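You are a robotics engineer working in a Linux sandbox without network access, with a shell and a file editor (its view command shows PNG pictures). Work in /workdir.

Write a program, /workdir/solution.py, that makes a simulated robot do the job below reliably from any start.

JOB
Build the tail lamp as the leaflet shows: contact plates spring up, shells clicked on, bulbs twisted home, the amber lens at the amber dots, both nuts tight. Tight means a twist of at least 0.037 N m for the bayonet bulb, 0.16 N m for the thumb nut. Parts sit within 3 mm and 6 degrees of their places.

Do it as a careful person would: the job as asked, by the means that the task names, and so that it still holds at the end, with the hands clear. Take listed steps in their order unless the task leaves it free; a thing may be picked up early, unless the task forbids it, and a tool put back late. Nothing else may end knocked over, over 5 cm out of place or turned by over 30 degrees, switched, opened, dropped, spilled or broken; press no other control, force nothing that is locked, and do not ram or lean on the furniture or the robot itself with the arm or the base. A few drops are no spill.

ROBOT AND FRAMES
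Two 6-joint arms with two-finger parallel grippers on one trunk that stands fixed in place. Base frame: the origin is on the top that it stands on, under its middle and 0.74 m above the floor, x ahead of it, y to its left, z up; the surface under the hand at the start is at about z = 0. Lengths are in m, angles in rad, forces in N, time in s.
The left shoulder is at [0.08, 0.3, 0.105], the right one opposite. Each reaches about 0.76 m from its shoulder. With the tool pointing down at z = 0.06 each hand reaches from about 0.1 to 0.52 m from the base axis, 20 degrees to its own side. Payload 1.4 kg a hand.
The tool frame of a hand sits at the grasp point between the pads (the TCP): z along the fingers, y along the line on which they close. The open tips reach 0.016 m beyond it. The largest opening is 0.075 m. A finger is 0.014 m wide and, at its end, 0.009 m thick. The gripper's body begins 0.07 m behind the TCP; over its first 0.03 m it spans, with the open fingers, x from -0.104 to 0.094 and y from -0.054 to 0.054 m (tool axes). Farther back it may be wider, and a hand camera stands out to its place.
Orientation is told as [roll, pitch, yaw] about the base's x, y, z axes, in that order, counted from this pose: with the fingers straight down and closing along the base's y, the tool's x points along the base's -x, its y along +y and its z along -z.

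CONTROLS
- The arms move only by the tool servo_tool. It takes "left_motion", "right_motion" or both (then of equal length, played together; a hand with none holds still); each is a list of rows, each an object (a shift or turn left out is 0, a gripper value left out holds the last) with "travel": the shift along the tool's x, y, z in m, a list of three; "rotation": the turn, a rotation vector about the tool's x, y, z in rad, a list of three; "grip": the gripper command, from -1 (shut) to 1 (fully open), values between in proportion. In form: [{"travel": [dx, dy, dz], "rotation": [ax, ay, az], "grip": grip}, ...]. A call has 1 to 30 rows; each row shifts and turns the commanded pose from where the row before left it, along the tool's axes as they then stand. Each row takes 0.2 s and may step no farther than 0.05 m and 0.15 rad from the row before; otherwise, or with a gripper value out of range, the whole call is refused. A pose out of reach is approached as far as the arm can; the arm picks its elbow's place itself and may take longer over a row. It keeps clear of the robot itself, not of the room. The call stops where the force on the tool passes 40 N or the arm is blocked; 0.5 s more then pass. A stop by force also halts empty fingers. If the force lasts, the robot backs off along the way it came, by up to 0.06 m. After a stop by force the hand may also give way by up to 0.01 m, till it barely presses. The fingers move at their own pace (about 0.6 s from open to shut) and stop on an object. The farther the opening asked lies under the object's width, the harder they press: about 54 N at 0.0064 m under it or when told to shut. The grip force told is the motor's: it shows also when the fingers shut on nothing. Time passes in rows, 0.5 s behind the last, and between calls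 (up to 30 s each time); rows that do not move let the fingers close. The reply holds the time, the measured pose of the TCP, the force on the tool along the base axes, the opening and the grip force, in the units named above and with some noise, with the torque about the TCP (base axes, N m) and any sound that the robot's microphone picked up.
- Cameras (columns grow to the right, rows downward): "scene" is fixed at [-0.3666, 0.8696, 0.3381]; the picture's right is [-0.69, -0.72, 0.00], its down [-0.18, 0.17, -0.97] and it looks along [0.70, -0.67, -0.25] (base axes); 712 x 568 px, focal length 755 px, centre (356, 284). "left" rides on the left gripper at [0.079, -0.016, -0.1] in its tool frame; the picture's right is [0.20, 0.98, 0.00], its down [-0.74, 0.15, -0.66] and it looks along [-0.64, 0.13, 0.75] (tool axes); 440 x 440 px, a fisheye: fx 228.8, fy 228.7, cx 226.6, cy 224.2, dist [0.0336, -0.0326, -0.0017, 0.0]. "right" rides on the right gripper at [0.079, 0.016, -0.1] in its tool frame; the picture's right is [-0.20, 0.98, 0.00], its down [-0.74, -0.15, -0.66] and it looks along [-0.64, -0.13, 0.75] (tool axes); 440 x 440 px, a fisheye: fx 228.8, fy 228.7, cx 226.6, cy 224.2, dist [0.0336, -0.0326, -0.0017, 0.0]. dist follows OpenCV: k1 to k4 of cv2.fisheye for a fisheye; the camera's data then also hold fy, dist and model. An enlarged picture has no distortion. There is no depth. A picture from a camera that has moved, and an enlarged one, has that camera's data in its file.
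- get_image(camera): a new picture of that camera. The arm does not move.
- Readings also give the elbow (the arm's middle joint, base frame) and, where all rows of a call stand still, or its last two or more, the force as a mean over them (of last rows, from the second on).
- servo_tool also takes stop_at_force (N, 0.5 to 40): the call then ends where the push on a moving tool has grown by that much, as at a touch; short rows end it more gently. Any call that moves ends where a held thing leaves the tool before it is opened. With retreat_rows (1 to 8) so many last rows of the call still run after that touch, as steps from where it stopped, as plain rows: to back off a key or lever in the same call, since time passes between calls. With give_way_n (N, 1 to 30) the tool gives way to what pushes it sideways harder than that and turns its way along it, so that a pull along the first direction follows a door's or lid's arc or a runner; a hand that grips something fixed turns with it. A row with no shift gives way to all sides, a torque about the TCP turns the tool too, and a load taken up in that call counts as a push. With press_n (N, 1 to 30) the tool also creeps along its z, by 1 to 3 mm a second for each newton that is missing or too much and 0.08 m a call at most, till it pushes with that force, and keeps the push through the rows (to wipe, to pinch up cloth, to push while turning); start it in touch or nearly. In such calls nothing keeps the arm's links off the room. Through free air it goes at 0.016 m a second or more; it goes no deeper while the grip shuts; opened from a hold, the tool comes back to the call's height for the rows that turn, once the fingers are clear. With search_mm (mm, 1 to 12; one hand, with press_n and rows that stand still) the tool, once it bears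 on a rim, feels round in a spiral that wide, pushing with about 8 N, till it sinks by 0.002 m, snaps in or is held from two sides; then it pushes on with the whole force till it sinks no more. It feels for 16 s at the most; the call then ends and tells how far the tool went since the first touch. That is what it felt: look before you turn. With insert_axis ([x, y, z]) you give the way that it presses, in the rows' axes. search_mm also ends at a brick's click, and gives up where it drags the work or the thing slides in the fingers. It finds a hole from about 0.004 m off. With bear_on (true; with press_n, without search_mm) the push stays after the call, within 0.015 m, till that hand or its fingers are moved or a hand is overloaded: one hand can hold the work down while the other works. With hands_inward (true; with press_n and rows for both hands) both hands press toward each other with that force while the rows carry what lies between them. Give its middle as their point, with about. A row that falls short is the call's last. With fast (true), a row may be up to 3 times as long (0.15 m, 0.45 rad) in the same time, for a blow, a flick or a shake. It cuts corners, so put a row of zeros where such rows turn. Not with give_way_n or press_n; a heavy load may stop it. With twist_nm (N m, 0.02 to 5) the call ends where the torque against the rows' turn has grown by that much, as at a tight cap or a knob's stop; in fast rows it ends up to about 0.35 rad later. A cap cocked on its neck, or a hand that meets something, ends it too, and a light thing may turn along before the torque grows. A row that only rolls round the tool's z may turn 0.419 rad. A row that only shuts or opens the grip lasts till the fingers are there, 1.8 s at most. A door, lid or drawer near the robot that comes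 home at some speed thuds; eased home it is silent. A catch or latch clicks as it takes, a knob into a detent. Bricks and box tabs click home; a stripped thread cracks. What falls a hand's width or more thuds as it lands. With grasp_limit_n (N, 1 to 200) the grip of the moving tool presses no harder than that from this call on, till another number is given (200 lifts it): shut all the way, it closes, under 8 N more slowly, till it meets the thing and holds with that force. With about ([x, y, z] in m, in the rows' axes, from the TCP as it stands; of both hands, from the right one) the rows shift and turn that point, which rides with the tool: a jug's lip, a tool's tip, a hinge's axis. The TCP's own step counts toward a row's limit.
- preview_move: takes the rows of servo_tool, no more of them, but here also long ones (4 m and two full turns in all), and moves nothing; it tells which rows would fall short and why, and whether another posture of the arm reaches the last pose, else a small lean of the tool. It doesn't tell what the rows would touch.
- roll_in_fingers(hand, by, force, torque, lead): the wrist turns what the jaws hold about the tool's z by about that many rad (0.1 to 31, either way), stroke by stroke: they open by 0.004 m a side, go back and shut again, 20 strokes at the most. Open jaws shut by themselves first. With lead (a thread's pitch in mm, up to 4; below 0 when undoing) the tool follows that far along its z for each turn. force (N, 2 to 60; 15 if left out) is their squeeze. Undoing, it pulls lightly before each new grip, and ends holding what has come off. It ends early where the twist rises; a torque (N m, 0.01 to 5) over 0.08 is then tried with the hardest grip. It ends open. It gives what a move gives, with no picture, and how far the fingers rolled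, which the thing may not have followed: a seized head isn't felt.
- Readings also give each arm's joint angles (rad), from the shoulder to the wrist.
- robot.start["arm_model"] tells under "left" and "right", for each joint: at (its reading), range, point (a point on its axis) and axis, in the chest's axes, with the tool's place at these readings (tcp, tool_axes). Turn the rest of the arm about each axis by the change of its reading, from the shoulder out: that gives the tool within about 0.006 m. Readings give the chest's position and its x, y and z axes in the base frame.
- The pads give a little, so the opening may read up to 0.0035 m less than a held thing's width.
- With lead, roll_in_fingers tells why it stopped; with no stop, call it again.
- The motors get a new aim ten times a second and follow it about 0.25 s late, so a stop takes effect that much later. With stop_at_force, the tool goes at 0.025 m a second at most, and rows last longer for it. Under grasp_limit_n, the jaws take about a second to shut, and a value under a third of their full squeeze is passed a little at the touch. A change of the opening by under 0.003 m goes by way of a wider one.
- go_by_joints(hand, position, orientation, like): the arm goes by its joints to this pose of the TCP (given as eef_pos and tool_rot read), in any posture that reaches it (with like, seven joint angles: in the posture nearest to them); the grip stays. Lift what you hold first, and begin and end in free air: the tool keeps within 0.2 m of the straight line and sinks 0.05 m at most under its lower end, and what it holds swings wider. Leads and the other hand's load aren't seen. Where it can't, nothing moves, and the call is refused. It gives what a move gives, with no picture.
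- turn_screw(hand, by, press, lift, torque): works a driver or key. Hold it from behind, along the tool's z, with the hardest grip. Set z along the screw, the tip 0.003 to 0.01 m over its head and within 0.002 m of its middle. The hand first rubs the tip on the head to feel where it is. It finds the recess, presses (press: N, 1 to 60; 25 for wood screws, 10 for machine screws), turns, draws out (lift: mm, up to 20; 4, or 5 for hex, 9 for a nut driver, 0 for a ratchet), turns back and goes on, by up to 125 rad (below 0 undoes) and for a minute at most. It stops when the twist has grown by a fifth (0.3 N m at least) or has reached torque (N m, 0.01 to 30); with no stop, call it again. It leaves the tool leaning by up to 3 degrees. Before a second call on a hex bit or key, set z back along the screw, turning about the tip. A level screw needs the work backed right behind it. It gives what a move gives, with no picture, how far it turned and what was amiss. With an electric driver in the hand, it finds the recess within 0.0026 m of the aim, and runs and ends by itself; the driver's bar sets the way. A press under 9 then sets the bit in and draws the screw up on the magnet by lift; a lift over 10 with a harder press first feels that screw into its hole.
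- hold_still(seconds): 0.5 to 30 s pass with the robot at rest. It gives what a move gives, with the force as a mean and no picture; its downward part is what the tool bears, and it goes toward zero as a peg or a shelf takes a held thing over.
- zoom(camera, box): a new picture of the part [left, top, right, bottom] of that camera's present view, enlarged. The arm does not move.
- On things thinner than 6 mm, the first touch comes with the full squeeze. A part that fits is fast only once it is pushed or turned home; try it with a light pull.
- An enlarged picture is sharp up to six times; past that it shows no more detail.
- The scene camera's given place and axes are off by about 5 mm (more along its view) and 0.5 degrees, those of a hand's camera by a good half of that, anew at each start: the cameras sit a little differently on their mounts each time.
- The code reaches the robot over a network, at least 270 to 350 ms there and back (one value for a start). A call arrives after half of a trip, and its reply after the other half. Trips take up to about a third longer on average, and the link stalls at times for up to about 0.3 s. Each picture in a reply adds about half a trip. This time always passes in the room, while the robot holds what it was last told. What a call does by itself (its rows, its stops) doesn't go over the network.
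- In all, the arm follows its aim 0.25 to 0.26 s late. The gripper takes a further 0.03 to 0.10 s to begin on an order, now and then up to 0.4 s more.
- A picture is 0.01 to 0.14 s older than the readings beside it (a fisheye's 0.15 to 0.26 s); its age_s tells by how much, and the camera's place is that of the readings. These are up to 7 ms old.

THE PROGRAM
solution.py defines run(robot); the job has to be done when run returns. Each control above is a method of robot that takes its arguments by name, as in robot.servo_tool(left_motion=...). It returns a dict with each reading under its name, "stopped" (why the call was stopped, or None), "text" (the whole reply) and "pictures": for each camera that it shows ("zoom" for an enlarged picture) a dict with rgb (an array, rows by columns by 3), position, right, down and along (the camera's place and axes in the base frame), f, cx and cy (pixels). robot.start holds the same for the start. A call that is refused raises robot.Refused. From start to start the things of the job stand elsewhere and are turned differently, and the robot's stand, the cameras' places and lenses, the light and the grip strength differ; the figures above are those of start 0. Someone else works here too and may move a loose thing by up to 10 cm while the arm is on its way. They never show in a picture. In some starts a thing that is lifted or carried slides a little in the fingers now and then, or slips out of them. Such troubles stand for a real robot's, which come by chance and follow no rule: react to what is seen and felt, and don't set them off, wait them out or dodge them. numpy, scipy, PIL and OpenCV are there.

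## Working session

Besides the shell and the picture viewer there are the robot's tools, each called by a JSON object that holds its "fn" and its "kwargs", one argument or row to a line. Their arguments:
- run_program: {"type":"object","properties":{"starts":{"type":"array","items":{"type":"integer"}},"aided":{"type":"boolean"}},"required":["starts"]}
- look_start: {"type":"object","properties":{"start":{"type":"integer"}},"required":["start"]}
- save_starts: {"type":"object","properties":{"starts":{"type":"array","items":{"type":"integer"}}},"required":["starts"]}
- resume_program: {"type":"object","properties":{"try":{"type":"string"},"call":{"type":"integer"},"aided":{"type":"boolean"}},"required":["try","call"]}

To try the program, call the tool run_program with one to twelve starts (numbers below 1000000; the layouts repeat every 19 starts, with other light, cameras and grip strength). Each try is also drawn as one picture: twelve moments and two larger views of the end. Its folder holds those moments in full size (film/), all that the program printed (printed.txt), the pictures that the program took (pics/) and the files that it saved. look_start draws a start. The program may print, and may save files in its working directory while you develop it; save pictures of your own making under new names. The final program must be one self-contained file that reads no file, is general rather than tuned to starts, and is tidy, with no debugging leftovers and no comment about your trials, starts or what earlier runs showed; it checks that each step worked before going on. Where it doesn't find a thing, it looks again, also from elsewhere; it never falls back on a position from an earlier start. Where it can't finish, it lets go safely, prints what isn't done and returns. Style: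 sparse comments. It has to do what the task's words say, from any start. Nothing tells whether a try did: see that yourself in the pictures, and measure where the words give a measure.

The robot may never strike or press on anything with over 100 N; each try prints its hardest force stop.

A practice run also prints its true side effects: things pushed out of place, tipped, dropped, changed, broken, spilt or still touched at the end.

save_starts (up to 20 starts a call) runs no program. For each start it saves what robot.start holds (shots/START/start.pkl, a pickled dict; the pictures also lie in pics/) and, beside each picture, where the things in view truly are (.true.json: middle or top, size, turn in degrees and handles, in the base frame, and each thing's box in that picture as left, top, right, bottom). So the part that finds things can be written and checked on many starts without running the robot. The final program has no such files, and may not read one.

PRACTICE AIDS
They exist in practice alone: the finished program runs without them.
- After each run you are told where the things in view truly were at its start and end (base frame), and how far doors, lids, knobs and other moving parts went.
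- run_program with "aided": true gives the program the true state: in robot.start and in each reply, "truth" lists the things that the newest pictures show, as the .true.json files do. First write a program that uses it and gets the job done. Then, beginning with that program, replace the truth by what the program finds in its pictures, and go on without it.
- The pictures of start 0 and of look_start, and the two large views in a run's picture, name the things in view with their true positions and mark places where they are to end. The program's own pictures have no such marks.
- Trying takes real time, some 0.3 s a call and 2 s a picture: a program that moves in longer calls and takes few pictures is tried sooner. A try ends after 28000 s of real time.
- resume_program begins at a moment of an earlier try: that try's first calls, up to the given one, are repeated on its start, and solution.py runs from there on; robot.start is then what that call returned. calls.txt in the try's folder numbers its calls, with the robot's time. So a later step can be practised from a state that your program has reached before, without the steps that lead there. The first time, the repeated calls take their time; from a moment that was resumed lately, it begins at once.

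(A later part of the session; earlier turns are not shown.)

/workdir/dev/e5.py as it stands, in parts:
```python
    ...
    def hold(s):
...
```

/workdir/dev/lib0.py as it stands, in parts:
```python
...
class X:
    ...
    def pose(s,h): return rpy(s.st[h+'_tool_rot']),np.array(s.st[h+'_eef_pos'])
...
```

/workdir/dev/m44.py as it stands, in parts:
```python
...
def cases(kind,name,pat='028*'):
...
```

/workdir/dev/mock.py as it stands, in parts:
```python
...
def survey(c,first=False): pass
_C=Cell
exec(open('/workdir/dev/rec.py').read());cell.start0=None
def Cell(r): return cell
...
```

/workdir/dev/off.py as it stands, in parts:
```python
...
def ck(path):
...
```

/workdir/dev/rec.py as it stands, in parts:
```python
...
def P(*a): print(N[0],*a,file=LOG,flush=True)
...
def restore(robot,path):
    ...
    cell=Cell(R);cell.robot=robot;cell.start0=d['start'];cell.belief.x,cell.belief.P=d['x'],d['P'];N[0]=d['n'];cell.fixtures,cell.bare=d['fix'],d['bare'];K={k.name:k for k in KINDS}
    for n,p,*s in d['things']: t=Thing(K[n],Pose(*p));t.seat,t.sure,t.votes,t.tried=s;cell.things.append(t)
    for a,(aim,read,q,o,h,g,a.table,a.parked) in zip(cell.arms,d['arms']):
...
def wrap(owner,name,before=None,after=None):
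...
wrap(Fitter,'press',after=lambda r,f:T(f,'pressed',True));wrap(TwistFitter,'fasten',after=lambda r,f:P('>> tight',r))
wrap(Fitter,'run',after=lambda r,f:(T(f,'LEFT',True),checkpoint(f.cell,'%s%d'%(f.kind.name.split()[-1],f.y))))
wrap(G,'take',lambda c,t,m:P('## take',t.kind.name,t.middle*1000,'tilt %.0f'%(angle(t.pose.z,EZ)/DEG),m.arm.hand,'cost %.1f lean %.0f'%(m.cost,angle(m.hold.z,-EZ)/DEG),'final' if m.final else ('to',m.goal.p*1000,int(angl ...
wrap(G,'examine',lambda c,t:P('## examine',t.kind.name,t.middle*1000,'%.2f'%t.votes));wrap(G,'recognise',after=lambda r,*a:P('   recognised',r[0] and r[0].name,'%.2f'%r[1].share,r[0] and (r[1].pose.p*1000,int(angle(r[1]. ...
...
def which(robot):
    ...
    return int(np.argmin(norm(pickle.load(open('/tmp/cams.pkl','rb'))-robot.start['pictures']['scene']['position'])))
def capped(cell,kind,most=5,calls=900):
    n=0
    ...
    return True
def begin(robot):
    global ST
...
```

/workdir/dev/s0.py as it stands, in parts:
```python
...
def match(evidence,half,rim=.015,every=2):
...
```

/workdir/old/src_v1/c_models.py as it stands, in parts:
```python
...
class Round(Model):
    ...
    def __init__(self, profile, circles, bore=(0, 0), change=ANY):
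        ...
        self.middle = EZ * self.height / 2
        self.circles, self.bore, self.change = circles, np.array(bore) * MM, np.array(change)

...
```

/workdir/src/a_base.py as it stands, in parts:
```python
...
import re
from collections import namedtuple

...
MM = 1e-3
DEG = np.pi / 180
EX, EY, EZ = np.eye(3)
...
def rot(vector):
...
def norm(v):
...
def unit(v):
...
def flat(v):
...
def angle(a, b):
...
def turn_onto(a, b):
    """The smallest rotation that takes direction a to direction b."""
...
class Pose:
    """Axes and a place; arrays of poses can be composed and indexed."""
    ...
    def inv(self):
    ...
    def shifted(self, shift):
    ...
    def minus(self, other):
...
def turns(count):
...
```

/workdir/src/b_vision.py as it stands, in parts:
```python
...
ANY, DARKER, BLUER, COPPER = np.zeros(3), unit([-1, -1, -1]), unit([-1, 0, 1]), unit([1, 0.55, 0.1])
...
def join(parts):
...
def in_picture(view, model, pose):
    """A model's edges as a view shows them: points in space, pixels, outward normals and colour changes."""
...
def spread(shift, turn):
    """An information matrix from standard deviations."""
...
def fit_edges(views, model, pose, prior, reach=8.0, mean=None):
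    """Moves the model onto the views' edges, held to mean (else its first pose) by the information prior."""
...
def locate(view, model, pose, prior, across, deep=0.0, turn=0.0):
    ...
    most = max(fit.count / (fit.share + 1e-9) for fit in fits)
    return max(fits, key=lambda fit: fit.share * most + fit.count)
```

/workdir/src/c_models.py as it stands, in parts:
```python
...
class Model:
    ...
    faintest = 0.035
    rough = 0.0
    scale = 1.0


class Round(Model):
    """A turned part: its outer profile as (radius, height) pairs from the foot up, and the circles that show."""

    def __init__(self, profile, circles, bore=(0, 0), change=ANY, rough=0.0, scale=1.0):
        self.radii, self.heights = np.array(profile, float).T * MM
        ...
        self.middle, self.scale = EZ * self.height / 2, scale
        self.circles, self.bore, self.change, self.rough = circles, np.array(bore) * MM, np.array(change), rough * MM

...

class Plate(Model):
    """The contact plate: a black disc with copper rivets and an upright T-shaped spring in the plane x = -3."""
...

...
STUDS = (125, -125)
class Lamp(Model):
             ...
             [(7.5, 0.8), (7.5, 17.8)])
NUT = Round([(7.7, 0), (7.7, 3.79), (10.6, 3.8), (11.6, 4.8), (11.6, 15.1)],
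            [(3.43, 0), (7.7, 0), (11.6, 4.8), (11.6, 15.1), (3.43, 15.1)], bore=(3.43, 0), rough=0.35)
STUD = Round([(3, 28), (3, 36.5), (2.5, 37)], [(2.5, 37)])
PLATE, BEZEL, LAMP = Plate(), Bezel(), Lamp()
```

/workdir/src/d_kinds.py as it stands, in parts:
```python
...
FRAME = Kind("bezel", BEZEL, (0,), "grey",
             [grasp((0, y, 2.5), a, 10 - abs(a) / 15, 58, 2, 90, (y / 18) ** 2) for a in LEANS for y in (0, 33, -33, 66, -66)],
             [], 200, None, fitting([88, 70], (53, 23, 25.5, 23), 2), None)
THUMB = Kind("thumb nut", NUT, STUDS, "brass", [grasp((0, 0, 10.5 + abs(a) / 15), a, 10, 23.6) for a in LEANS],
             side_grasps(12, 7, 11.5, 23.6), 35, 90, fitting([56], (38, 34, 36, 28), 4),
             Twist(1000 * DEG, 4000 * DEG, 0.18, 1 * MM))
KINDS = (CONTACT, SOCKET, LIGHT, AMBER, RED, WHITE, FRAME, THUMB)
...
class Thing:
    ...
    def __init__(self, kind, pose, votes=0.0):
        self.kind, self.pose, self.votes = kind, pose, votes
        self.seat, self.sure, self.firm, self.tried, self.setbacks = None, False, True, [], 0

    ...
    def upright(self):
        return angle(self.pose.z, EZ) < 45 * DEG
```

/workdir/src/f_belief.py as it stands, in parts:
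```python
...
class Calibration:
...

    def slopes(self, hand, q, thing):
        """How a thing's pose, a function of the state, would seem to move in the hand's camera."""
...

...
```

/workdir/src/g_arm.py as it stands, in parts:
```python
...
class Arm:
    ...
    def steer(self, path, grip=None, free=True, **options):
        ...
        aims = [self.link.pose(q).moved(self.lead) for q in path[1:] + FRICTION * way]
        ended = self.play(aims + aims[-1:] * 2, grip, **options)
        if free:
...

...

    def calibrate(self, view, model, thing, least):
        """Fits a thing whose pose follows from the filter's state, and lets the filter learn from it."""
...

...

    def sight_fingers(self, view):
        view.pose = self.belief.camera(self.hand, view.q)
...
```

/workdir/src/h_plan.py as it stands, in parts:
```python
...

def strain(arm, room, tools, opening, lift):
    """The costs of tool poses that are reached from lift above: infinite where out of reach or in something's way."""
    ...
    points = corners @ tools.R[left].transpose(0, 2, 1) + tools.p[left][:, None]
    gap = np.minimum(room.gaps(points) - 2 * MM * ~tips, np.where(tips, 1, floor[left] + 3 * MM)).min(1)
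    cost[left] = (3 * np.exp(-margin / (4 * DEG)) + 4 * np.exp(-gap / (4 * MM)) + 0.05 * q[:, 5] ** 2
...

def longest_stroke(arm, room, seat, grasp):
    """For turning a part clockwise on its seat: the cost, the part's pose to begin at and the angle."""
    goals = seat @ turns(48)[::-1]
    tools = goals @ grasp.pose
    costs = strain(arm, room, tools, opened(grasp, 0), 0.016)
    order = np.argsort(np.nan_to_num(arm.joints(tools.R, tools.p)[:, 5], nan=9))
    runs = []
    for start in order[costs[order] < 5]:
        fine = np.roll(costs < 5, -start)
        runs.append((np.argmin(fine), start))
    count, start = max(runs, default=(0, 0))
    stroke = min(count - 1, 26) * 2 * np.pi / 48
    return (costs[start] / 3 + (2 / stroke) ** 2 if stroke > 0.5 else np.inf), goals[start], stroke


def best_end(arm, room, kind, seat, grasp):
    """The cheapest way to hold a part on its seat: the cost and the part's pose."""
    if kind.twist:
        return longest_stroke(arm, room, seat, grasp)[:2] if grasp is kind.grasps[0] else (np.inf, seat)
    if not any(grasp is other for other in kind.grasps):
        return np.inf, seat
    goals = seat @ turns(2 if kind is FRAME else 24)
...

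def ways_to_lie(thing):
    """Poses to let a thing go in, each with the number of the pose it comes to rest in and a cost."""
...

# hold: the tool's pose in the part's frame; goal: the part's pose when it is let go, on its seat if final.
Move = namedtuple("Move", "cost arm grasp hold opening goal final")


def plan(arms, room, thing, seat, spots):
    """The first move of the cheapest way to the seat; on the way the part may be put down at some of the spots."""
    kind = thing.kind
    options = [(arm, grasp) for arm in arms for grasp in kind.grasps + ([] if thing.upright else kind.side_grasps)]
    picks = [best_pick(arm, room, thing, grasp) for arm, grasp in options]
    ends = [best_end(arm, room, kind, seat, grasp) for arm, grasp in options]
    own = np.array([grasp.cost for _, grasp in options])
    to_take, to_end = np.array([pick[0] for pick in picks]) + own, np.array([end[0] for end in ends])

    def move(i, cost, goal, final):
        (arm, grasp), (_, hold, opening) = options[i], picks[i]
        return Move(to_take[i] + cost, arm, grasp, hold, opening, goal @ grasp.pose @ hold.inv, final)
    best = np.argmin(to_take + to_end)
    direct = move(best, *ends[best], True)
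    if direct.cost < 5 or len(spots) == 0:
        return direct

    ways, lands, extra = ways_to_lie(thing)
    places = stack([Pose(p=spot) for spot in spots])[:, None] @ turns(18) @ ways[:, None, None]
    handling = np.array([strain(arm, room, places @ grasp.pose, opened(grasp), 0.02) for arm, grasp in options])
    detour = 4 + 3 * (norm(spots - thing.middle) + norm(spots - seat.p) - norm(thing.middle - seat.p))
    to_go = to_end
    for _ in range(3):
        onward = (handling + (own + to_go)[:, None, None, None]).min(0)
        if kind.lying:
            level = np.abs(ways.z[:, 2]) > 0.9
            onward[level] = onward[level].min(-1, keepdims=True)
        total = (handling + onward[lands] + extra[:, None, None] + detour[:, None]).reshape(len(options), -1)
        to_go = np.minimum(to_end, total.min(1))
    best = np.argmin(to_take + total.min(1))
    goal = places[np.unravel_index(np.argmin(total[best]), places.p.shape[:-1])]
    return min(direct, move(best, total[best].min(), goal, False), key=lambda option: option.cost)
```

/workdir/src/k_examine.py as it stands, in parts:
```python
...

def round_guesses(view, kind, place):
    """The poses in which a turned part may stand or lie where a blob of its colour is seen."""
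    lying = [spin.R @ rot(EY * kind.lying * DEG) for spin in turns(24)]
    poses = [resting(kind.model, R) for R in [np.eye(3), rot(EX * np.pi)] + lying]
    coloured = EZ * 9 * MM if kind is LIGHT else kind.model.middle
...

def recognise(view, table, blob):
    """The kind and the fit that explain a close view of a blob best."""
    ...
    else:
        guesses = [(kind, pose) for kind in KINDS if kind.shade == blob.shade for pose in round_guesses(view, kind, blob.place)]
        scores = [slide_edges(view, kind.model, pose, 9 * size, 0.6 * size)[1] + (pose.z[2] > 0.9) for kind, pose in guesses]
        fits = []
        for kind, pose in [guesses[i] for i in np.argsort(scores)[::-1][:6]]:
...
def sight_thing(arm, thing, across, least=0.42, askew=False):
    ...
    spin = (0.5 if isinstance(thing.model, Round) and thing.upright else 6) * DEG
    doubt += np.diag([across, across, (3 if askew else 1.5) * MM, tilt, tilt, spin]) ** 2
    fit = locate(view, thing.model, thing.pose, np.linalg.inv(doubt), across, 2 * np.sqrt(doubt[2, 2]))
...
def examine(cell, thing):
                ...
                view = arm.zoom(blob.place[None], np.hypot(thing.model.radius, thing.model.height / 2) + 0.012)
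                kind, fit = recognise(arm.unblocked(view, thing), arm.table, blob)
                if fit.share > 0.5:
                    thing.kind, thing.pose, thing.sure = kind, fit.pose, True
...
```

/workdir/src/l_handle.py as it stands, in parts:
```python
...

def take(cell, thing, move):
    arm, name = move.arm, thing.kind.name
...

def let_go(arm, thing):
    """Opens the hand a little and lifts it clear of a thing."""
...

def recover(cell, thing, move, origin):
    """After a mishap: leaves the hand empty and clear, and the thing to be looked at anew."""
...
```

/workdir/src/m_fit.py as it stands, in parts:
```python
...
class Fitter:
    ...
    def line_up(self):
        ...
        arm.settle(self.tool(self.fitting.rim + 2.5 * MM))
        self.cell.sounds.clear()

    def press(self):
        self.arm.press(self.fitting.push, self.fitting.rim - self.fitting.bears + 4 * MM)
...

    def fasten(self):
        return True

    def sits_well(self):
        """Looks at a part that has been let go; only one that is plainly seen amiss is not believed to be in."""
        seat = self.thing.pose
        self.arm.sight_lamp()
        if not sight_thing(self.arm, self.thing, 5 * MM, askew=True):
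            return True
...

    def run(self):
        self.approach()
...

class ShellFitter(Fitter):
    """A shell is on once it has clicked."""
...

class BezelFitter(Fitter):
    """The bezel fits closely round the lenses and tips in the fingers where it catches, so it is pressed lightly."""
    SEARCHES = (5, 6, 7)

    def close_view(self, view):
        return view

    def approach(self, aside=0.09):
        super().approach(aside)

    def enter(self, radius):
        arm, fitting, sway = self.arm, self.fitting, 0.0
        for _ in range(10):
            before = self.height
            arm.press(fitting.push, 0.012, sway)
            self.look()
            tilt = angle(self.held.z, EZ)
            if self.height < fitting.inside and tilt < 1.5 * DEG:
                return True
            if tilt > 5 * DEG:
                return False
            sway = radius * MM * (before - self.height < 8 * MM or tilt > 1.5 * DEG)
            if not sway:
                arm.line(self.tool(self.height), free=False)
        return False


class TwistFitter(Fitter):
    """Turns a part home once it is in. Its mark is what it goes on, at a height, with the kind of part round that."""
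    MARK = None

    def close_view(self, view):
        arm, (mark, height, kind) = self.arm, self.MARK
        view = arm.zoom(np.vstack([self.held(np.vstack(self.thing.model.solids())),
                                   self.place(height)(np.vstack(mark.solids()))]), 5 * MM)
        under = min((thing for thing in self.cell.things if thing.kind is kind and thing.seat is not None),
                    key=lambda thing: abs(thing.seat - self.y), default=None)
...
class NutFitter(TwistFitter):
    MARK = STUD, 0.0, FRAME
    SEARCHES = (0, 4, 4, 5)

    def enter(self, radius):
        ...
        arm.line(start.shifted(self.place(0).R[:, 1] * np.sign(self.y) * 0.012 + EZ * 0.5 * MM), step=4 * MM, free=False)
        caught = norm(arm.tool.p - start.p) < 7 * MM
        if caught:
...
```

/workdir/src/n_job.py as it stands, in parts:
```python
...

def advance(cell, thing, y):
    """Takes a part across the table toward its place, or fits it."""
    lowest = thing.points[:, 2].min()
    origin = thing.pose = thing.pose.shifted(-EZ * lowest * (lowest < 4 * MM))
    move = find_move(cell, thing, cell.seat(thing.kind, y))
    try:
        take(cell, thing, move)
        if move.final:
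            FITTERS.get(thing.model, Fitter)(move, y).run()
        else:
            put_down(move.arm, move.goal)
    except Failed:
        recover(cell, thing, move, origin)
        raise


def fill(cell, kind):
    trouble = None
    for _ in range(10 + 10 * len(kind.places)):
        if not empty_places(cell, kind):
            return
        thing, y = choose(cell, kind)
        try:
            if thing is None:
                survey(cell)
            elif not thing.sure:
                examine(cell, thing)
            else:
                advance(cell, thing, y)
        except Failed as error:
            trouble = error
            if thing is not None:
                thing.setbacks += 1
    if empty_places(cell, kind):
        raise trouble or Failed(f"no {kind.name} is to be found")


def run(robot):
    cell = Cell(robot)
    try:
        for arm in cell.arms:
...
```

```bash
cd /workdir; python3 - <<'E'
import re
def sub(path,a,b):
    s=open(path).read();assert s.count(a)==1,(path,a,s.count(a));open(path,'w').write(s.replace(a,b))
sub('src/b_vision.py','''    return max(fits, key=lambda fit: fit.share * most + fit.count)
''','''    best = max(fits, key=lambda fit: fit.share * most + fit.count)
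    finer = [fit_edges([view], detail, best.pose, prior, mean=pose) for detail in model.details if best.share > 0.35]
    return best._replace(pose=max(finer, key=lambda fit: fit.count, default=best).pose)
''')
sub('src/c_models.py','''    rough = 0.0
    scale = 1.0

''','''    rough = 0.0
    scale = 1.0
    details = ()

''')
sub('src/c_models.py','''class Plate(Model):''','''class Nut(Round):
    """The thumb nut: smooth for the search, and with its 24 teeth at a phase in each of its details."""
    TOOTH = 0.25

    def __init__(self, phase=None):
        super().__init__([(7.7, 0), (7.7, 3.7), (11.12, 3.71), (11.12, 14.86)],
                         [(3.35, 0), (7.7, 0), (11.12, 3.71), (11.12, 14.86), (3.35, 14.86)], (3.35, 0))
        self.phase = phase
        if phase is None:
            self.rough, self.details = self.TOOTH * MM, [Nut(k * np.pi / 3) for k in range(6)]

    def edges(self, eye):
        edges = super().edges(eye)
        if self.phase is None:
            return edges
        out = unit(flat(edges.points))
        beat = 24 * np.arctan2(out[:, 1:2], out[:, :1]) + self.phase
        rim = (norm(edges.points[:, :2]) > 11 * MM) * np.cross(out, edges.tangents)[:, 2]
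        tooth = out * rim[:, None] * self.TOOTH * MM * 2 / np.pi
        return edges._replace(points=edges.points + tooth * np.sign(rim)[:, None] * np.arcsin(np.sin(beat)),
                              tangents=unit(edges.tangents + tooth * np.sign(np.cos(beat)) * 24 / self.radius))


class Plate(Model):''')
sub('src/c_models.py','''NUT = Round([(7.7, 0), (7.7, 3.79), (10.6, 3.8), (11.6, 4.8), (11.6, 15.1)],
            [(3.43, 0), (7.7, 0), (11.6, 4.8), (11.6, 15.1), (3.43, 15.1)], bore=(3.43, 0), rough=0.35)
''','')
sub('src/c_models.py','PLATE, BEZEL, LAMP = Plate(), Bezel(), Lamp()','PLATE, NUT, BEZEL, LAMP = Plate(), Nut(), Bezel(), Lamp()')
sub('src/c_models.py','change=ANY, rough=0.0, scale=1.0):','change=ANY, scale=1.0):')
sub('src/c_models.py','self.circles, self.bore, self.change, self.rough = circles, np.array(bore) * MM, np.array(change), rough * MM','self.circles, self.bore, self.change = circles, np.array(bore) * MM, np.array(change)')
E
cat > dev/m50.py <<'E'
__name__='x';exec(open('/workdir/dev/m44.py').read())
import time
C=cases('thumb_nut','nut');E=[];t=time.time()
for run,k,n,est,true,tilt,(v,m,fit,pri,prior,a,d) in C:
    start=fit.shifted((true-est)*MM+np.random.randn(3)*MM)
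    f=locate(v,NUT,start,spread(2.5*MM,1.5*DEG),4*MM,4*MM)
    s=unit(fit(m.middle)-v.pose.p);e=est-true+(f.pose.p-fit.p)/MM;E.append([e@s,norm(e-s*(e@s)),f.share])
E=np.array(E);print(len(E),E.mean(0),E.std(0),E.min(0),E.max(0),(time.time()-t)/len(E))
E
python3 dev/m50.py
```

```text
48 [0.16 0.8  0.93] [0.74 0.35 0.02] [-1.63  0.15  0.88] [2.19 1.41 0.98] 0.605006476243337
```

```bash
cd /workdir; grep -h -o -E "heard: [a-z ,]*" runs/02[3-8]*/log.txt | sort | uniq -c; grep -h FAILED runs/02[3-8]*/log.txt | cut -d' ' -f2- | cut -c1-90 | sort | uniq -c | sort -rn; grep -E -i "left the|leaves|slip|slid" runs/02[3-8]*/log.txt | cut -c1-260 | head -20
```

```text
      3 heard: pop
     26 heard: snap
      1 heard: thud
     31 FAILED in examine the left hand did not get where it was sent
     20 FAILED in run the bezel does not go into its place
     20 FAILED in advance the thumb nut cannot be reached
     19 FAILED in advance the bulb cannot be reached
     13 FAILED in run the thumb nut does not go into its place
      7 FAILED in advance the contact plate cannot be reached
      5 FAILED in run the white lens does not go into its place
      4 FAILED in take the thumb nut is not where it was
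      4 FAILED in run the amber lens does not go into its place
      3 FAILED in take the red lens is not where it was
      3 FAILED in take the fingers missed the bezel
      3 FAILED in put_down the right hand did not get where it was sent
      2 FAILED in take the socket shell is not where it was
      2 FAILED in take the bezel is not where it was
      2 FAILED in stroke the right hand did not get where it was sent
      2 FAILED in run the right hand did not get where it was sent
      2 FAILED in run the bulb does not get tight
      2 FAILED in advance the white lens cannot be reached
      1 FAILED in turn the right hand did not get where it was sent
      1 FAILED in turn the left hand did not get where it was sent
      1 FAILED in travel there is no clear way to a pose
      1 FAILED in travel the right hand did not get where it was sent
      1 FAILED in take the white lens is not where it was
      1 FAILED in take the thumb nut is not in the hand
      1 FAILED in take the right hand did not get where it was sent
      1 FAILED in take the fingers missed the contact plate
      1 FAILED in take the contact plate is not where it was
      1 FAILED in take the bulb is not where it was
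      1 FAILED in stroke the left hand did not get where it was sent
      1 FAILED in run the bulb has come off
      1 FAILED in run the bulb does not go into its place
      1 FAILED in recover the left hand did not get where it was sent
      1 FAILED in put_down the left hand did not get where it was sent
      1 FAILED in look the bezel is not to be seen in the hand
      1 FAILED in fasten the thumb nut has come off
runs/023_start12/log.txt:650   servo r 7 t1306 [365.7 -87.6  54.9] F [3 4 3] w0.1  stopped in row 4 (right hand): the held thing left the tool; the commanded pose is now the measured one ['stopped in row 4 (right hand): the held thing left the tool; the comman
runs/023_start12/log.txt:692   servo r 7 t1406 [383.9 -84.4  51.2] F [1 0 0] w0.2  stopped in row 1 (right hand): the held thing left the tool; the commanded pose is now the measured one ['stopped in row 1 (right hand): the held thing left the tool; the comman
runs/023_start6/log.txt:588   servo l 7 t1112 [314.8 330.2  54.2] F [4 1 1] w0.0  stopped in row 7 (left hand): the held thing left the tool; the commanded pose is now the measured one ['stopped in row 7 (left hand): the held thing left the tool; the commanded
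runs/028_start16/log.txt:508   l 29 t1275 [382.3  77.5  45.6] F [ 1 -1  1] Tz-0.05 w0.0 {'twist_nm': 0.18} stopped in row 11 (left hand): the held thing left the tool; the commanded pose is now the measured one 
```

```bash
cd /workdir; cat > dev/m51.py <<'E'
import re,glob,sys,numpy as np
np.set_printoptions(linewidth=200,suppress=True,precision=2)
for name in sys.argv[2:]:
  R=[]
  for log in sorted(glob.glob('/workdir/runs/%s*/log.txt'%sys.argv[1])):
    st=log.split('/')[-2][9:];sur=True
    for l in open(log):
        if 'checkpoint survey' in l: sur=False
        m=re.match(r'(\d+) +fit %s ([\d.]+) (\d+) \[.*?\] d \[(.*?)\]'%name,l)
        if m: d=np.array(m[4].split(),float);R.append((int(st),int(m[1]),sur,float(m[2]),int(m[3]),np.linalg.norm(d[:3]),np.linalg.norm(d[3:])))
  R=np.array(R)
  for sur in(1,0):
    A=R[R[:,2]==sur];print(name,'survey' if sur else 'later',len(A))
    for lo,hi in((0,.4),(.4,.55),(.55,.65),(.65,.75),(.75,.85),(.85,.92),(.92,1.01)):
        B=A[(A[:,3]>=lo)&(A[:,3]<hi)]
        if len(B): print('  share',lo,len(B),'count',np.percentile(B[:,4],[0,50,100]),'move',np.percentile(B[:,5],[50,90,100]),sorted(set(B[:,0].astype(int).tolist())) if hi<=.85 else '')
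E
python3 dev/m51.py 028 Lamp Fingers stud
```

```text
Lamp survey 108
  share 0.55 1 count [122. 122. 122.] move [18.58 18.58 18.58] [11]
  share 0.65 1 count [193. 193. 193.] move [7.61 7.61 7.61] [11]
  share 0.75 3 count [173. 276. 286.] move [10.73 11.44 11.62] [5, 9, 11]
  share 0.85 12 count [203.  264.5 315. ] move [ 8.   19.93 29.35] 
  share 0.92 91 count [119. 241. 343.] move [ 3.68 17.86 67.43] 
Lamp later 887
  share 0 16 count [0. 0. 0.] move [0.   0.12 3.64] [0, 1, 17]
  share 0.4 7 count [ 29.  32. 101.] move [0.24 4.02 6.95] [1, 11]
  share 0.55 30 count [  5.   30.5 118. ] move [0.96 2.34 6.25] [1, 11, 15, 16]
  share 0.65 34 count [ 7. 29. 80.] move [0.32 0.98 2.14] [2, 5, 11, 13, 16]
  share 0.75 18 count [ 16.  79. 122.] move [0.63 1.45 2.87] [2, 5, 7, 9, 11, 13, 16, 17]
  share 0.85 70 count [ 18.  63. 318.] move [0.69 1.8  4.97] 
  share 0.92 712 count [  8.   35.5 325. ] move [0.42 1.42 6.44] 
Fingers survey 24
  share 0.92 24 count [103. 110. 111.] move [4.09 5.43 6.34] 
Fingers later 0
stud survey 0
stud later 65
  share 0 10 count [ 0.  16.5 54. ] move [0.05 1.33 2.3 ] [1, 2, 7, 9, 13, 16]
  share 0.4 20 count [ 6. 63. 72.] move [0.34 1.05 2.51] [1, 2, 5, 8, 9, 13, 15, 16, 17]
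  share 0.55 15 count [62. 84. 87.] move [0.51 0.73 1.21] [2, 5, 8, 9, 13, 16, 17]
  share 0.65 7 count [72. 91. 92.] move [0.92 1.   1.02] [2, 5, 7, 13, 15, 16, 17]
  share 0.75 5 count [10. 15. 48.] move [0.22 0.72 0.92] [2, 9, 16]
  share 0.85 1 count [12. 12. 12.] move [0.17 0.17 0.17] 
  share 0.92 7 count [17. 29. 34.] move [0.46 0.76 0.81] 
```

```bash
cd /workdir; cat > /tmp/sub.py <<'E'
def sub(path,a,b):
    path='/workdir/src/'+path if '/' not in path else path
    s=open(path).read();assert s.count(a)==1,(path,a,s.count(a));open(path,'w').write(s.replace(a,b))
def between(path,a,b,new):
    path='/workdir/src/'+path if '/' not in path else path
    s=open(path).read();i=s.index(a);j=s.index(b,i) if b else len(s);open(path,'w').write(s[:i]+new+s[j:])
E
cp /tmp/sub.py dev/sub.py; python3 - <<'E'
exec(open('/workdir/dev/sub.py').read())
# kinds
sub('d_kinds.py','''[grasp((0, y, 2.5), a, 10 - abs(a) / 15, 58, 2, 90, (y / 18) ** 2) for a in LEANS for y in (0, 33, -33, 66, -66)],
             [], 200, None, fitting([88, 70], (53, 23, 25.5, 23), 2), None)''','''[grasp((0, y, 2.5), a, 10 - abs(a) / 15, 58, 2, 90, cost) for a in LEANS
              for y, cost in ((33, 0), (-33, 0), (0, 2), (66, 3), (-66, 3))],
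             [], 200, None, fitting([88, 70], (53, 23, 27, 23), 2), None)''')
sub('d_kinds.py','Twist(1000 * DEG, 4000 * DEG, 0.18, 1 * MM)','Twist(1900 * DEG, 3200 * DEG, 0.18, 1 * MM)')
sub('d_kinds.py','self.seat, self.sure, self.firm, self.tried, self.setbacks = None, False, True, [], 0','self.seat, self.sure, self.turned, self.tried, self.setbacks = None, False, 0.0, [], 0')
# belief
sub('f_belief.py','''    def slopes(self''','''    def loosen(self):
        self.P = self.P + np.diag(np.r_[3 * MM, 3 * MM, 0.5 * DEG, 0.4 * self.sigma[3:]] ** 2)

    def slopes(self''')
# arm
sub('g_arm.py','ended = self.play(aims + aims[-1:] * 2, grip, **options)','ended = self.play([self.aim] * (grip is not None) + aims + aims[-1:] * 2, grip, **options)')
between('g_arm.py','    def calibrate(self','    def sight_fingers','''    def calibrate(self, view, model, thing, least, share=0.55):
        """Fits a thing whose pose follows from the filter's state, and lets the filter learn from it."""
        H = self.belief.slopes(self.hand, view.q, thing)
        pose, doubt = thing(self.belief.x), self.belief.doubt(H)
        sigma = np.sqrt(np.diag(doubt))
        fit = locate(view, model, pose, np.linalg.inv(doubt), np.clip(3.5 * sigma[:3].max(), 4 * MM, 0.07),
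                     2 * sigma[2], min(2.5 * sigma[5], 10 * DEG))
        change = fit.pose.minus(pose)
        good = fit.count > least and fit.share > max(share, np.interp(norm(change[:3]), (2 * MM, 4 * MM), (0, 0.8)))
        if good:
            self.belief.absorb(H, change, fit.info)
        return good

    def sight_lamp(self, view=None, least=25):
        """Calibrates on the lamp; where much of it should show but does not fit, with more doubt in the filter."""
        view, before = self.unblocked(view or self.look()), self.belief.P
        if self.calibrate(view, LAMP, self.belief.lamp, least):
            return True
        if len(in_picture(view, LAMP, self.belief.lamp())[0]) > 100:
            self.belief.loosen()
            if self.calibrate(view, LAMP, self.belief.lamp, 90, 0.85):
                return True
            self.belief.P = before
        return False

''')
# plan
sub('h_plan.py','def strain(arm, room, tools, opening, lift):','def strain(arm, room, tools, opening, lift, berth=2 * MM):')
sub('h_plan.py','room.gaps(points) - 2 * MM * ~tips','room.gaps(points) - berth * ~tips')
between('h_plan.py','def longest_stroke','def ways_to_lie','''def longest_stroke(arm, room, seat, grasp):
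    """For turning a part clockwise on its seat: the cost, the part's pose to begin at and the angle."""
    goals = seat @ turns(48)[::-1]
    costs = strain(arm, room, goals @ grasp.pose, opened(grasp), 0.016, 6 * MM)
    count, start = max((np.argmin(np.roll(costs < 5, -start)), start) for start in range(48))
    stroke = min(count - 1, 26) * 2 * np.pi / 48
    return (costs[start] / 3 + (2 / stroke) ** 2 if stroke > 0.5 else np.inf), goals[start], stroke


def best_end(arm, room, kind, seat, grasp):
    """The cheapest way to hold a part on its seat: the cost, the part's pose and how far it can be turned from there."""
    if kind.twist and grasp is kind.grasps[0]:
        return longest_stroke(arm, room, seat, grasp)
    if kind.twist or not any(grasp is other for other in kind.grasps):
        return np.inf, seat, 0.0
    goals = seat @ turns(2 if kind is FRAME else 24)
    costs = strain(arm, room, goals @ grasp.pose, opened(grasp), kind.fitting.halts[0] - kind.fitting.rest - 4 * MM)
    return costs.min(), goals[np.argmin(costs)], 0.0


''')
between('h_plan.py',"# hold: the tool's pose",'    ways, lands, extra','''# hold: the tool's pose in the part's frame; goal: the part's pose when it is let go, on its seat if final.
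Move = namedtuple("Move", "cost arm grasp hold opening goal stroke final")


def plan_in_place(arms, room, thing, seat):
    """The move that takes hold of a part that is partly in, as it has to be held on its seat."""
    moves = []
    for arm, grasp in itertools.product(arms, thing.kind.grasps):
        cost, goal, stroke = best_end(arm, room, thing.kind, seat, grasp)
        moves.append(Move(cost + grasp.cost, arm, grasp, grasp.pose, opened(grasp), goal, stroke, True))
    move = min(moves, key=lambda move: move.cost)
    thing.pose = Pose(turn_onto(EZ, thing.pose.z) @ move.goal.R, thing.pose.p)
    return move


def plan(arms, room, thing, seat, spots):
    """The first move of the cheapest way to the seat; on the way the part may be put down at some of the spots."""
    kind = thing.kind
    if thing.partly_in(seat):
        return plan_in_place(arms, room, thing, seat)
    options = [(arm, grasp) for arm in arms for grasp in kind.grasps + ([] if thing.upright else kind.side_grasps)]
    picks = [best_pick(arm, room, thing, grasp) for arm, grasp in options]
    ends = [best_end(arm, room, kind, seat, grasp) for arm, grasp in options]
    own = np.array([grasp.cost for _, grasp in options])
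    to_take, to_end = np.array([pick[0] for pick in picks]) + own, np.array([end[0] for end in ends])

    def move(i, cost, goal, stroke, final):
        (arm, grasp), (_, hold, opening) = options[i], picks[i]
        return Move(to_take[i] + cost, arm, grasp, hold, opening, goal @ grasp.pose @ hold.inv, stroke, final)
    best = np.argmin(to_take + to_end)
    direct = move(best, *ends[best], True)
    if direct.cost < 5 or len(spots) == 0:
        return direct

''')
sub('h_plan.py','move(best, total[best].min(), goal, False)','move(best, total[best].min(), goal, 0.0, False)')
open('/workdir/src/d_kinds.py','a').write('') 
sub('d_kinds.py','''        return angle(self.pose.z, EZ) < 45 * DEG
''','''        return angle(self.pose.z, EZ) < 45 * DEG

    def partly_in(self, seat):
        """Whether it is so far into a seat that lifting it would take something else along."""
        clings = self.kind is FRAME or self.kind.twist is not None
        return (clings and norm(flat(self.pose.p - seat.p)) < 6 * MM and angle(self.pose.z, EZ) < 12 * DEG
                and self.pose.p[2] < self.kind.fitting.rim)
''')
# examine
sub('k_examine.py','''def round_guesses(view, kind, place):
    """The poses in which a turned part may stand or lie where a blob of its colour is seen."""''','''def round_guesses(view, kind, place, floors):
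    """The poses in which a turned part may stand or lie, at some heights, where a blob of its colour is seen."""''')
sub('k_examine.py','poses = [resting(kind.model, R) for R in [np.eye(3), rot(EX * np.pi)] + lying]','poses = [resting(kind.model, R).shifted(EZ * floor) for R in [np.eye(3), rot(EX * np.pi)] + lying for floor in floors]')
sub('k_examine.py','def recognise(view, table, blob):','def recognise(view, table, blob, floors):')
sub('k_examine.py','''        guesses = [(kind, pose) for kind in KINDS if kind.shade == blob.shade for pose in round_guesses(view, kind, blob.place)]
''','''        guesses = [(kind, pose) for kind in KINDS if kind.shade == blob.shade
                   for pose in round_guesses(view, kind, blob.place, floors)]
''')
sub('k_examine.py','''                kind, fit = recognise(arm.unblocked(view, thing), arm.table, blob)
''','''                on_lamp = (np.abs(cell.belief.lamp().inv(blob.place)[:2]) < (0.065, 0.18)).all()
                kind, fit = recognise(arm.unblocked(view, thing), arm.table, blob, (0.004, 0.017, 0.032) if on_lamp else (0,))
''')
sub('k_examine.py','(3 if askew else 1.5) * MM, tilt','max((3 if askew else 1.5) * MM, across / 6), tilt')
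# handle
between('l_handle.py','def take(','def let_go','''def take(cell, thing, move, lift):
    arm, name = move.arm, thing.kind.name
    cell.engage(arm)
    thing.tried.append((arm.hand, (thing.pose @ move.hold).R))
    arm.travel(above(arm, thing.pose @ move.hold, thing.top + 0.015), move.opening)
    if not sight_thing(arm, thing, 15 * MM) and not sight_thing(arm, thing, 35 * MM, 0.6):
        raise Failed(f"the {name} is not where it was")
    tool = thing.pose @ move.hold
    up = unit(EZ - tool.R[:, 1] * tool.R[2, 1])
    arm.line(tool.shifted(up * (10 * MM + max(thing.top - tool(EZ * 0.016)[2] - 0.015, 0))), step=8 * MM)
    if not sight_thing(arm, thing, 5 * MM):
        raise Failed(f"the {name} is not where it was")
    tool = thing.pose @ move.hold
    arm.line(tool.shifted(up * 5 * MM), tool, step=5 * MM)
    if norm(tool.minus(arm.tool)[:3]) > 1.5 * MM:
        arm.line(tool)
    arm.grip(0, grasp_limit_n=thing.kind.squeeze)
    arm.held, arm.grasp = thing, move.hold.inv
    if holds(arm, move.grasp.width):
        if not lift:
            return
        arm.line(arm.tool.shifted(EZ * 0.022), step=6 * MM)
        if sight_held(arm) and norm((arm.grasp @ move.hold).p) < 9 * MM:
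            thing.tried = []
            return
        arm.line(tool.shifted(EZ * 2 * MM), step=6 * MM, free=False)
    arm.held, thing.pose = None, tool @ move.hold.inv
    raise Failed(f"the fingers missed the {name}")


''')
# fit
between('m_fit.py','    def run(self):','class ShellFitter','''    def run(self, partly_in):
        if not partly_in:
            self.approach()
        for radius in self.SEARCHES:
            if not partly_in:
                self.line_up()
            if self.enter(radius):
                break
            partly_in = False
        else:
            raise Failed(f"the {self.kind.name} does not go into its place")
        fast = False
        with contextlib.suppress(Failed):
            fast = self.fasten()
        self.thing.pose = self.place(self.fitting.rest) @ self.spin
        let_go(self.arm, self.thing)
        if fast and self.sits_well():
            self.thing.seat, self.thing.pose = self.y, self.place(self.fitting.rest) @ self.spin
        else:
            self.thing.setbacks += 1


''')
sub('m_fit.py','''        self.cell.sounds.clear()
''','''        self.cell.sounds.clear()
        self.thing.turned = 0.0
''')
between('m_fit.py','class BezelFitter','class TwistFitter','''class BezelFitter(Fitter):
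    """The bezel fits closely round the lenses and tips in the fingers where it catches, so it is pressed lightly
    and swayed. Once it is well down it is not lifted again, for it would take the lenses along."""
    SEARCHES = (4, 5, 6, 4, 7)

    def close_view(self, view):
        return view

    def approach(self, aside=0.09):
        super().approach(aside)

    def ends(self):
        return np.sort(self.held(np.outer(STUDS, EY) * MM)[:, 2])

    def enter(self, radius):
        arm, stalls = self.arm, 0
        for _ in range(10):
            before = self.ends()[1]
            arm.press(self.fitting.push, 6 * MM, radius * MM * (stalls > 0))
            with contextlib.suppress(Failed):
                self.look()
            low, high = self.ends()
            stalls = stalls + 1 if before - high < 5 * MM else 0
            if high < self.fitting.inside or stalls and high < STUD.height - 4 * MM:
                break
            if low > STUD.height and (high - low > 0.018 or stalls > 2):
                return False
            arm.line(arm.tool.shifted(flat(self.place(0).p - self.held.p)), free=False)
        return True

    def sits_well(self):
        self.thing.pose = self.thing.pose.shifted(EZ * 2 * MM)
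        return super().sits_well()


''')
between('m_fit.py','''    def fasten(self):
        """Turns stroke by stroke''','''    def sits_well(self):
        return True


class BulbFitter''','''    def foot(self, turned):
        """The height to which the part has sunk when it has been turned so far."""
        return max(self.fitting.bears - self.kind.twist.pitch * turned / (2 * np.pi), self.fitting.rest)

    def fasten(self):
        """Turns stroke by stroke till a fresh grip meets the twist at once, then on till the fingers slip."""
        arm, thing, twist, width = self.arm, self.thing, self.kind.twist, self.move.grasp.width
        reach, extra = min(self.move.stroke, twist.least + 50 * DEG), self.height - self.foot(thing.turned)
        for stroke in range(int(twist.most / reach) + 4):
            level, push = self.foot(thing.turned), {} if stroke else arm.pushing(self.fitting.push)
            stop = self.turn(level + extra, 0, reach, level - self.foot(thing.turned + reach) + 0.5 * MM,
                             free=False, twist_nm=twist.torque, **push)
            if stop is not None and stop < 30 * DEG and thing.turned > twist.least:
                self.turn(self.height, stop, stop + 15 * DEG, free=False)
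                return True
            end = reach if stop is None else stop
            thing.turned += end
            if stroke == 0:
                extra = np.clip(self.height - self.foot(thing.turned), -2 * MM, 1.5 * MM)
            arm.grasp = self.move.hold.inv
            self.turn(self.foot(thing.turned) + extra, end, 0, grip=width + 9 * MM)
            arm.grip(0, grasp_limit_n=self.kind.squeeze)
            if not holds(arm, width):
                break
        return False

''')
sub('m_fit.py','SEARCHES = (0, 4, 4, 5)','SEARCHES = (0, 0, 4, 0, 5)')
sub('m_fit.py','caught = norm(arm.tool.p - start.p) < 7 * MM','caught = norm(flat(arm.tool.p - start.p)) < 7 * MM')
# job
between('n_job.py','def advance',None,'''def advance(cell, thing, y):
    """Takes a part across the table toward its place, or fits it."""
    lowest, seat = thing.points[:, 2].min(), cell.seat(thing.kind, y)
    origin = thing.pose = thing.pose.shifted(-EZ * lowest * (lowest < 4 * MM))
    partly_in, move = thing.partly_in(seat), find_move(cell, thing, seat)
    try:
        take(cell, thing, move, not partly_in)
        if move.final:
            FITTERS.get(thing.model, Fitter)(move, y).run(partly_in)
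        else:
            put_down(move.arm, move.goal)
    except Failed:
        recover(cell, thing, move, origin)
        raise


def work_on(cell, kind):
    thing, y = choose(cell, kind)
    if thing is None:
        return survey(cell)
    try:
        return advance(cell, thing, y) if thing.sure else examine(cell, thing)
    except Failed:
        thing.setbacks += 1
        if kind is FRAME and thing.setbacks % 2 == 0:
            for lens in [other for other in cell.things if other.model is LENS]:
                lens.seat = None
        raise


def build(cell):
    """Works on the first step of the leaflet that is not done, till all are or one has used up its tries."""
    tries, trouble = Counter(), None
    while kind := next((kind for kind in KINDS if empty_places(cell, kind)), None):
        tries[kind.name] += 1
        if tries[kind.name] > 10 + 10 * len(kind.places):
            raise trouble or Failed(f"no {kind.name} could be fitted")
        try:
            work_on(cell, kind)
        except Failed as error:
            trouble = error


def run(robot):
    cell = Cell(robot)
    try:
        for arm in cell.arms:
            arm.sight_fingers(arm.view(robot.start["pictures"][arm.hand]))
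        survey(cell, first=True)
        build(cell)
    except Failed as error:
        print("Stopped:", error)
    for arm in cell.arms:
        if not arm.parked:
            with contextlib.suppress(Failed):
                cell.park(arm)
    undone = [f"{len(empty_places(cell, kind))} x {kind.name}" for kind in KINDS if empty_places(cell, kind)]
    print("Not done: " + ", ".join(undone) if undone else "The tail lamp is built.")
''')
sub('a_base.py','from collections import namedtuple','from collections import Counter, namedtuple')
E
grep -n "firm" src/*.py; grep -n "def sits_well" -A3 src/m_fit.py | head -40
```

```text
77:    def sits_well(self):
78-        """Looks at a part that has been let go; only one that is plainly seen amiss is not believed to be in."""
79-        seat = self.thing.pose
80-        self.arm.sight_lamp()
--
120:    def sits_well(self):
121-        return self.heard("snap")
122-
123-
--
154:    def sits_well(self):
155-        self.thing.pose = self.thing.pose.shifted(EZ * 2 * MM)
156-        return super().sits_well()
157-
--
206:    def sits_well(self):
207-        return True
208-
209-
```

```bash
cd /workdir; python3 - <<'E'
exec(open('/workdir/dev/sub.py').read())
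sub('d_kinds.py','''                and self.pose.p[2] < self.kind.fitting.rim)''','''                and self.points[:, 2].min() < (self.kind.fitting.rim + self.kind.fitting.inside) / 2)''')
sub('m_fit.py','''        seat = self.thing.pose
        self.arm.sight_lamp()
        if not sight_thing(self.arm, self.thing, 5 * MM, askew=True):
            return True
        error = self.thing.pose.minus(seat)
        return norm(error[:2]) < 3.5 * MM and error[2] < 4.5 * MM and norm(error[3:5]) < 4 * DEG
''','''        self.arm.sight_lamp()
        if not sight_thing(self.arm, self.thing, 5 * MM, askew=True):
            return True
        error = self.thing.pose.p - self.place(self.fitting.rest).p
        return norm(error[:2]) < 3.5 * MM and error[2] < 4.5 * MM and angle(self.thing.pose.z, EZ) < 4 * DEG

    def give_up(self):
        raise Failed(f"the {self.kind.name} does not go into its place")
''')
sub('m_fit.py','''            raise Failed(f"the {self.kind.name} does not go into its place")
        fast = False''','''            self.give_up()
        fast = False''')
sub('m_fit.py','''        self.thing.pose = self.place(self.fitting.rest) @ self.spin
        let_go''','''        self.thing.pose = Pose(self.held.R, self.place(self.height).p)
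        let_go''')
sub('m_fit.py','''            if low > STUD.height and (high - low > 0.018 or stalls > 2):''','''            if (high - low > 0.018 or stalls > 2) and not self.thing.partly_in(self.place(0)):''')
sub('m_fit.py','''    def sits_well(self):
        self.thing.pose = self.thing.pose.shifted(EZ * 2 * MM)
        return super().sits_well()
''','''    def fasten(self):
        return self.ends()[1] < STUD.height - 4 * MM

    def give_up(self):
        """A lens that sits askew keeps the bezel off, so the lenses are set anew."""
        for thing in self.cell.things:
            if thing.model is LENS:
                thing.seat = None
        super().give_up()
''')
sub('m_fit.py','stalls and high < STUD.height - 4 * MM:','stalls and self.fasten():')
sub('n_job.py','''        if kind is FRAME and thing.setbacks % 2 == 0:
            for lens in [other for other in cell.things if other.model is LENS]:
                lens.seat = None
''','')
sub('n_job.py','recover(cell, thing, move, origin)','recover(cell, thing, move, origin, seat)')
between('l_handle.py','def recover',None,'''def recover(cell, thing, move, origin, seat):
    """After a mishap: leaves the hand empty and clear, and the thing to be looked at anew."""
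    arm = move.arm
    if holds(arm, move.grasp.width):
        thing.pose = arm.tool @ arm.grasp
        if thing.partly_in(seat):
            return let_go(arm, thing)
    thing.sure = False
    for back in (False, True):
        if holds(arm, move.grasp.width) and (thing.kind is not CONTACT or sight_held(arm)):
            thing.pose = arm.tool @ arm.grasp
            with contextlib.suppress(Failed):
                return put_down(arm, origin if back else free_place(cell, arm) or origin)
    if arm.held:
        thing.pose = Pose(p=flat(arm.tool(arm.grasp.p))) if thing.kind is not FRAME else arm.tool @ arm.grasp
        if holds(arm, move.grasp.width) and thing.kind is not CONTACT:
            arm.press(3, 0.06)
    let_go(arm, thing)


''')
sub('dev/rec.py',"wrap(Fitter,'run',after=lambda r,f:","wrap(Fitter,'run',after=lambda r,f,*a:")
sub('dev/rec.py',"lambda c,t,m:P('## take'","lambda c,t,m,*a:P('## take'")
sub('dev/rec.py',"'final' if m.final else","'final %d'%(m.stroke/DEG) if m.final else")
between('dev/rec.py','def capped','def begin','''class Budget(Exception): pass
CAP=[1200]
def _cap(cell,kind):
    if N[0]>CAP[0]: P('STOPPED budget',kind.name);raise Budget
wrap(G,'work_on',_cap)
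_run=run
def run(robot):
    global ST
    ST=which(robot);P('start',ST)
    try: _run(robot)
    except Budget: print('budget')
    P('cpu %.0f'%CPU[0])
''')
E
echo "" > dev/x29.py; ./mk.sh dev/x29.py; python3 -m pyflakes solution.py 2>&1 | head; cat dev/mock.py | head -30
```

```text
python3.13: No module named pyflakes
# kinematic dry run of the job logic with vision stubbed out: python3 dev/mock.py START [fail rate] [extra file]
src=open('/workdir/dev/m27.py').read().split("if __name__")[0];exec(src)
st=int(sys.argv[1]);rate=float(sys.argv[2]) if len(sys.argv)>2 else 0;rng=np.random.default_rng(st);cell=world(st)
os.makedirs('/tmp/mock',exist_ok=True);os.chdir('/tmp/mock')
class Robot:
    class Refused(Exception): pass
    start=start(st).start;t=0
    def __init__(s): s.pose={a.hand:a.read for a in cell.arms};s.w={h:.075 for h in HANDS};s.turned=0
    def reply(s,stopped=None,text=''):
        r=dict(t=s.t,stopped=stopped,text=text)
        for h in HANDS: r.update({h+'_eef_pos':s.pose[h].p,h+'_tool_rot':Rotation.from_matrix(s.pose[h].R@TOOL_DOWN).as_euler('xyz'),h+'_grip_width':s.w[h],h+'_wrist_force':[0,0,0],h+'_ft_torque':[0,0,0]})
        return r
    def get_image(s,**k): return s.reply()
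    def servo_tool(s,**k):
        h='left' if 'left_motion' in k else 'right';arm=cell.arms[HANDS.index(h)];assert len(k[h+'_motion'])<=30
        for n,row in enumerate(k[h+'_motion']):
            assert norm(np.array(row['travel']))<=.05 and norm(np.array(row['rotation']))<=.15
            s.pose[h]=s.pose[h]@Pose(rot(row['rotation']),row['travel']);s.t+=.2
            if 'grip' in row: s.w[h]=(row['grip']+1)/2*.075 or max(W[0]-.001,0)
            if 'twist_nm' in k:
                if s.turned>(1.6 if arm.held.kind is LIGHT else 37) and n>1: return s.reply('stopped: the twist grew')
                s.turned+=norm(np.array(row['rotation']))
        s.t+=.85
        if 'press_n' in k and arm.held:
            s.turned=0;z=(s.pose[h]@arm.grasp).p[2];on=abs(cell.belief.lamp().inv(s.pose[h].p)[0])<.04 and z>.012;stuck=on and rng.random()<rate*4
            s.pose[h]=s.pose[h].shifted(EZ*((arm.held.kind.fitting.bears+.006*stuck if on else z-.006)-z));arm.aim=s.pose[h]
            text='heard: snap' if arm.held.kind is SOCKET and on and not stuck else ''
            return s.reply('it sank',text) if not stuck else s.reply('it sank')
        if rng.random()<rate/8 and arm.held: s.w[h]=0;return s.reply('the held thing left the tool')
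        return s.reply()
```

```bash
cd /workdir; cat > dev/names.py <<'E'
import ast,sys,builtins,symtable
src=open(sys.argv[1]).read();top=symtable.symtable(src,'x','exec');defined={s.get_name() for s in top.get_symbols() if s.is_assigned() or s.is_imported() or s.is_namespace()}|set(dir(builtins));used=set()
def walk(t):
    for s in t.get_symbols():
        if s.is_referenced() and (s.is_global() or t is top):
            used.add(s.get_name())
            if s.get_name() not in defined: print('undefined',s.get_name(),'in',t.get_name())
    for c in t.get_children(): walk(c)
walk(top);print('unused',sorted(defined-used-set(dir(builtins))))
tree=ast.parse(src);attrs={n.attr for n in ast.walk(tree) if isinstance(n,ast.Attribute) and isinstance(n.ctx,ast.Load)}
print('unused methods',[f.name for c in ast.walk(tree) if isinstance(c,ast.ClassDef) for f in c.body if isinstance(f,ast.FunctionDef) and f.name not in attrs and not f.name.startswith('__')])
print('unread attributes',sorted({n.attr for n in ast.walk(tree) if isinstance(n,ast.Attribute) and isinstance(n.ctx,ast.Store)}-attrs))
E
cat src/[a-z]_*.py > /tmp/final.py; python3 dev/names.py /tmp/final.py; cat > dev/m49.py <<'E'
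exec(open('/workdir/dev/off.py').read())
for path in sorted(glob.glob('/workdir/runs/028_start*/ck_bezel0.pkl')):
  try: c=ck(path[14:])
  except Exception as e: print(path,e);continue
  room=c.room();g=THUMB.grasps[0]
  print(path[24:-14],c.belief.lamp().p*1000,[(y,a.hand[0],'%.1f %d'%(r[0],r[2]/DEG)) for y in STUDS for a in c.arms for r in [longest_stroke(a,room,c.seat(THUMB,y),g)] if np.isfinite(r[0])])
E
sed -i 's/t.seat,t.sure,t.votes,t.tried=s/t.seat,t.sure,t.votes,t.tried=s/' dev/rec.py; python3 dev/m49.py
```

```text
undefined self in top
unused ['run']
unused methods ['jacobian']
unread attributes []
3 [ 350.39 -300.75   -0.  ] [(125, 'r', '2.2 90'), (-125, 'r', '2.2 90')]
5 [354.9  103.33   0.  ] [(125, 'l', '4.5 59'), (-125, 'l', '2.6 90'), (-125, 'r', '15.2 29')]
6 [362.24 211.18   0.  ] [(125, 'l', '3.1 75'), (-125, 'l', '2.2 90')]
7 [307.31 150.76  -0.  ] [(125, 'l', '3.6 67'), (-125, 'l', '2.2 90')]
 [ 372.58 -294.42    0.  ] [(125, 'r', '2.1 97'), (-125, 'r', '2.2 90')]
 [359.63 100.97   0.  ] [(125, 'l', '4.4 59'), (-125, 'l', '4.0 67'), (-125, 'r', '10.0 37')]
 [ 323.69 -239.16    0.  ] [(125, 'r', '2.2 90'), (-125, 'r', '1.9 97')]
 [364.28  -3.    -0.  ] [(125, 'l', '5.6 52'), (-125, 'r', '7.1 45')]
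 [ 365.73 -106.46   -0.  ] [(125, 'l', '10.4 37'), (125, 'r', '5.4 52'), (-125, 'r', '4.2 59')]
```

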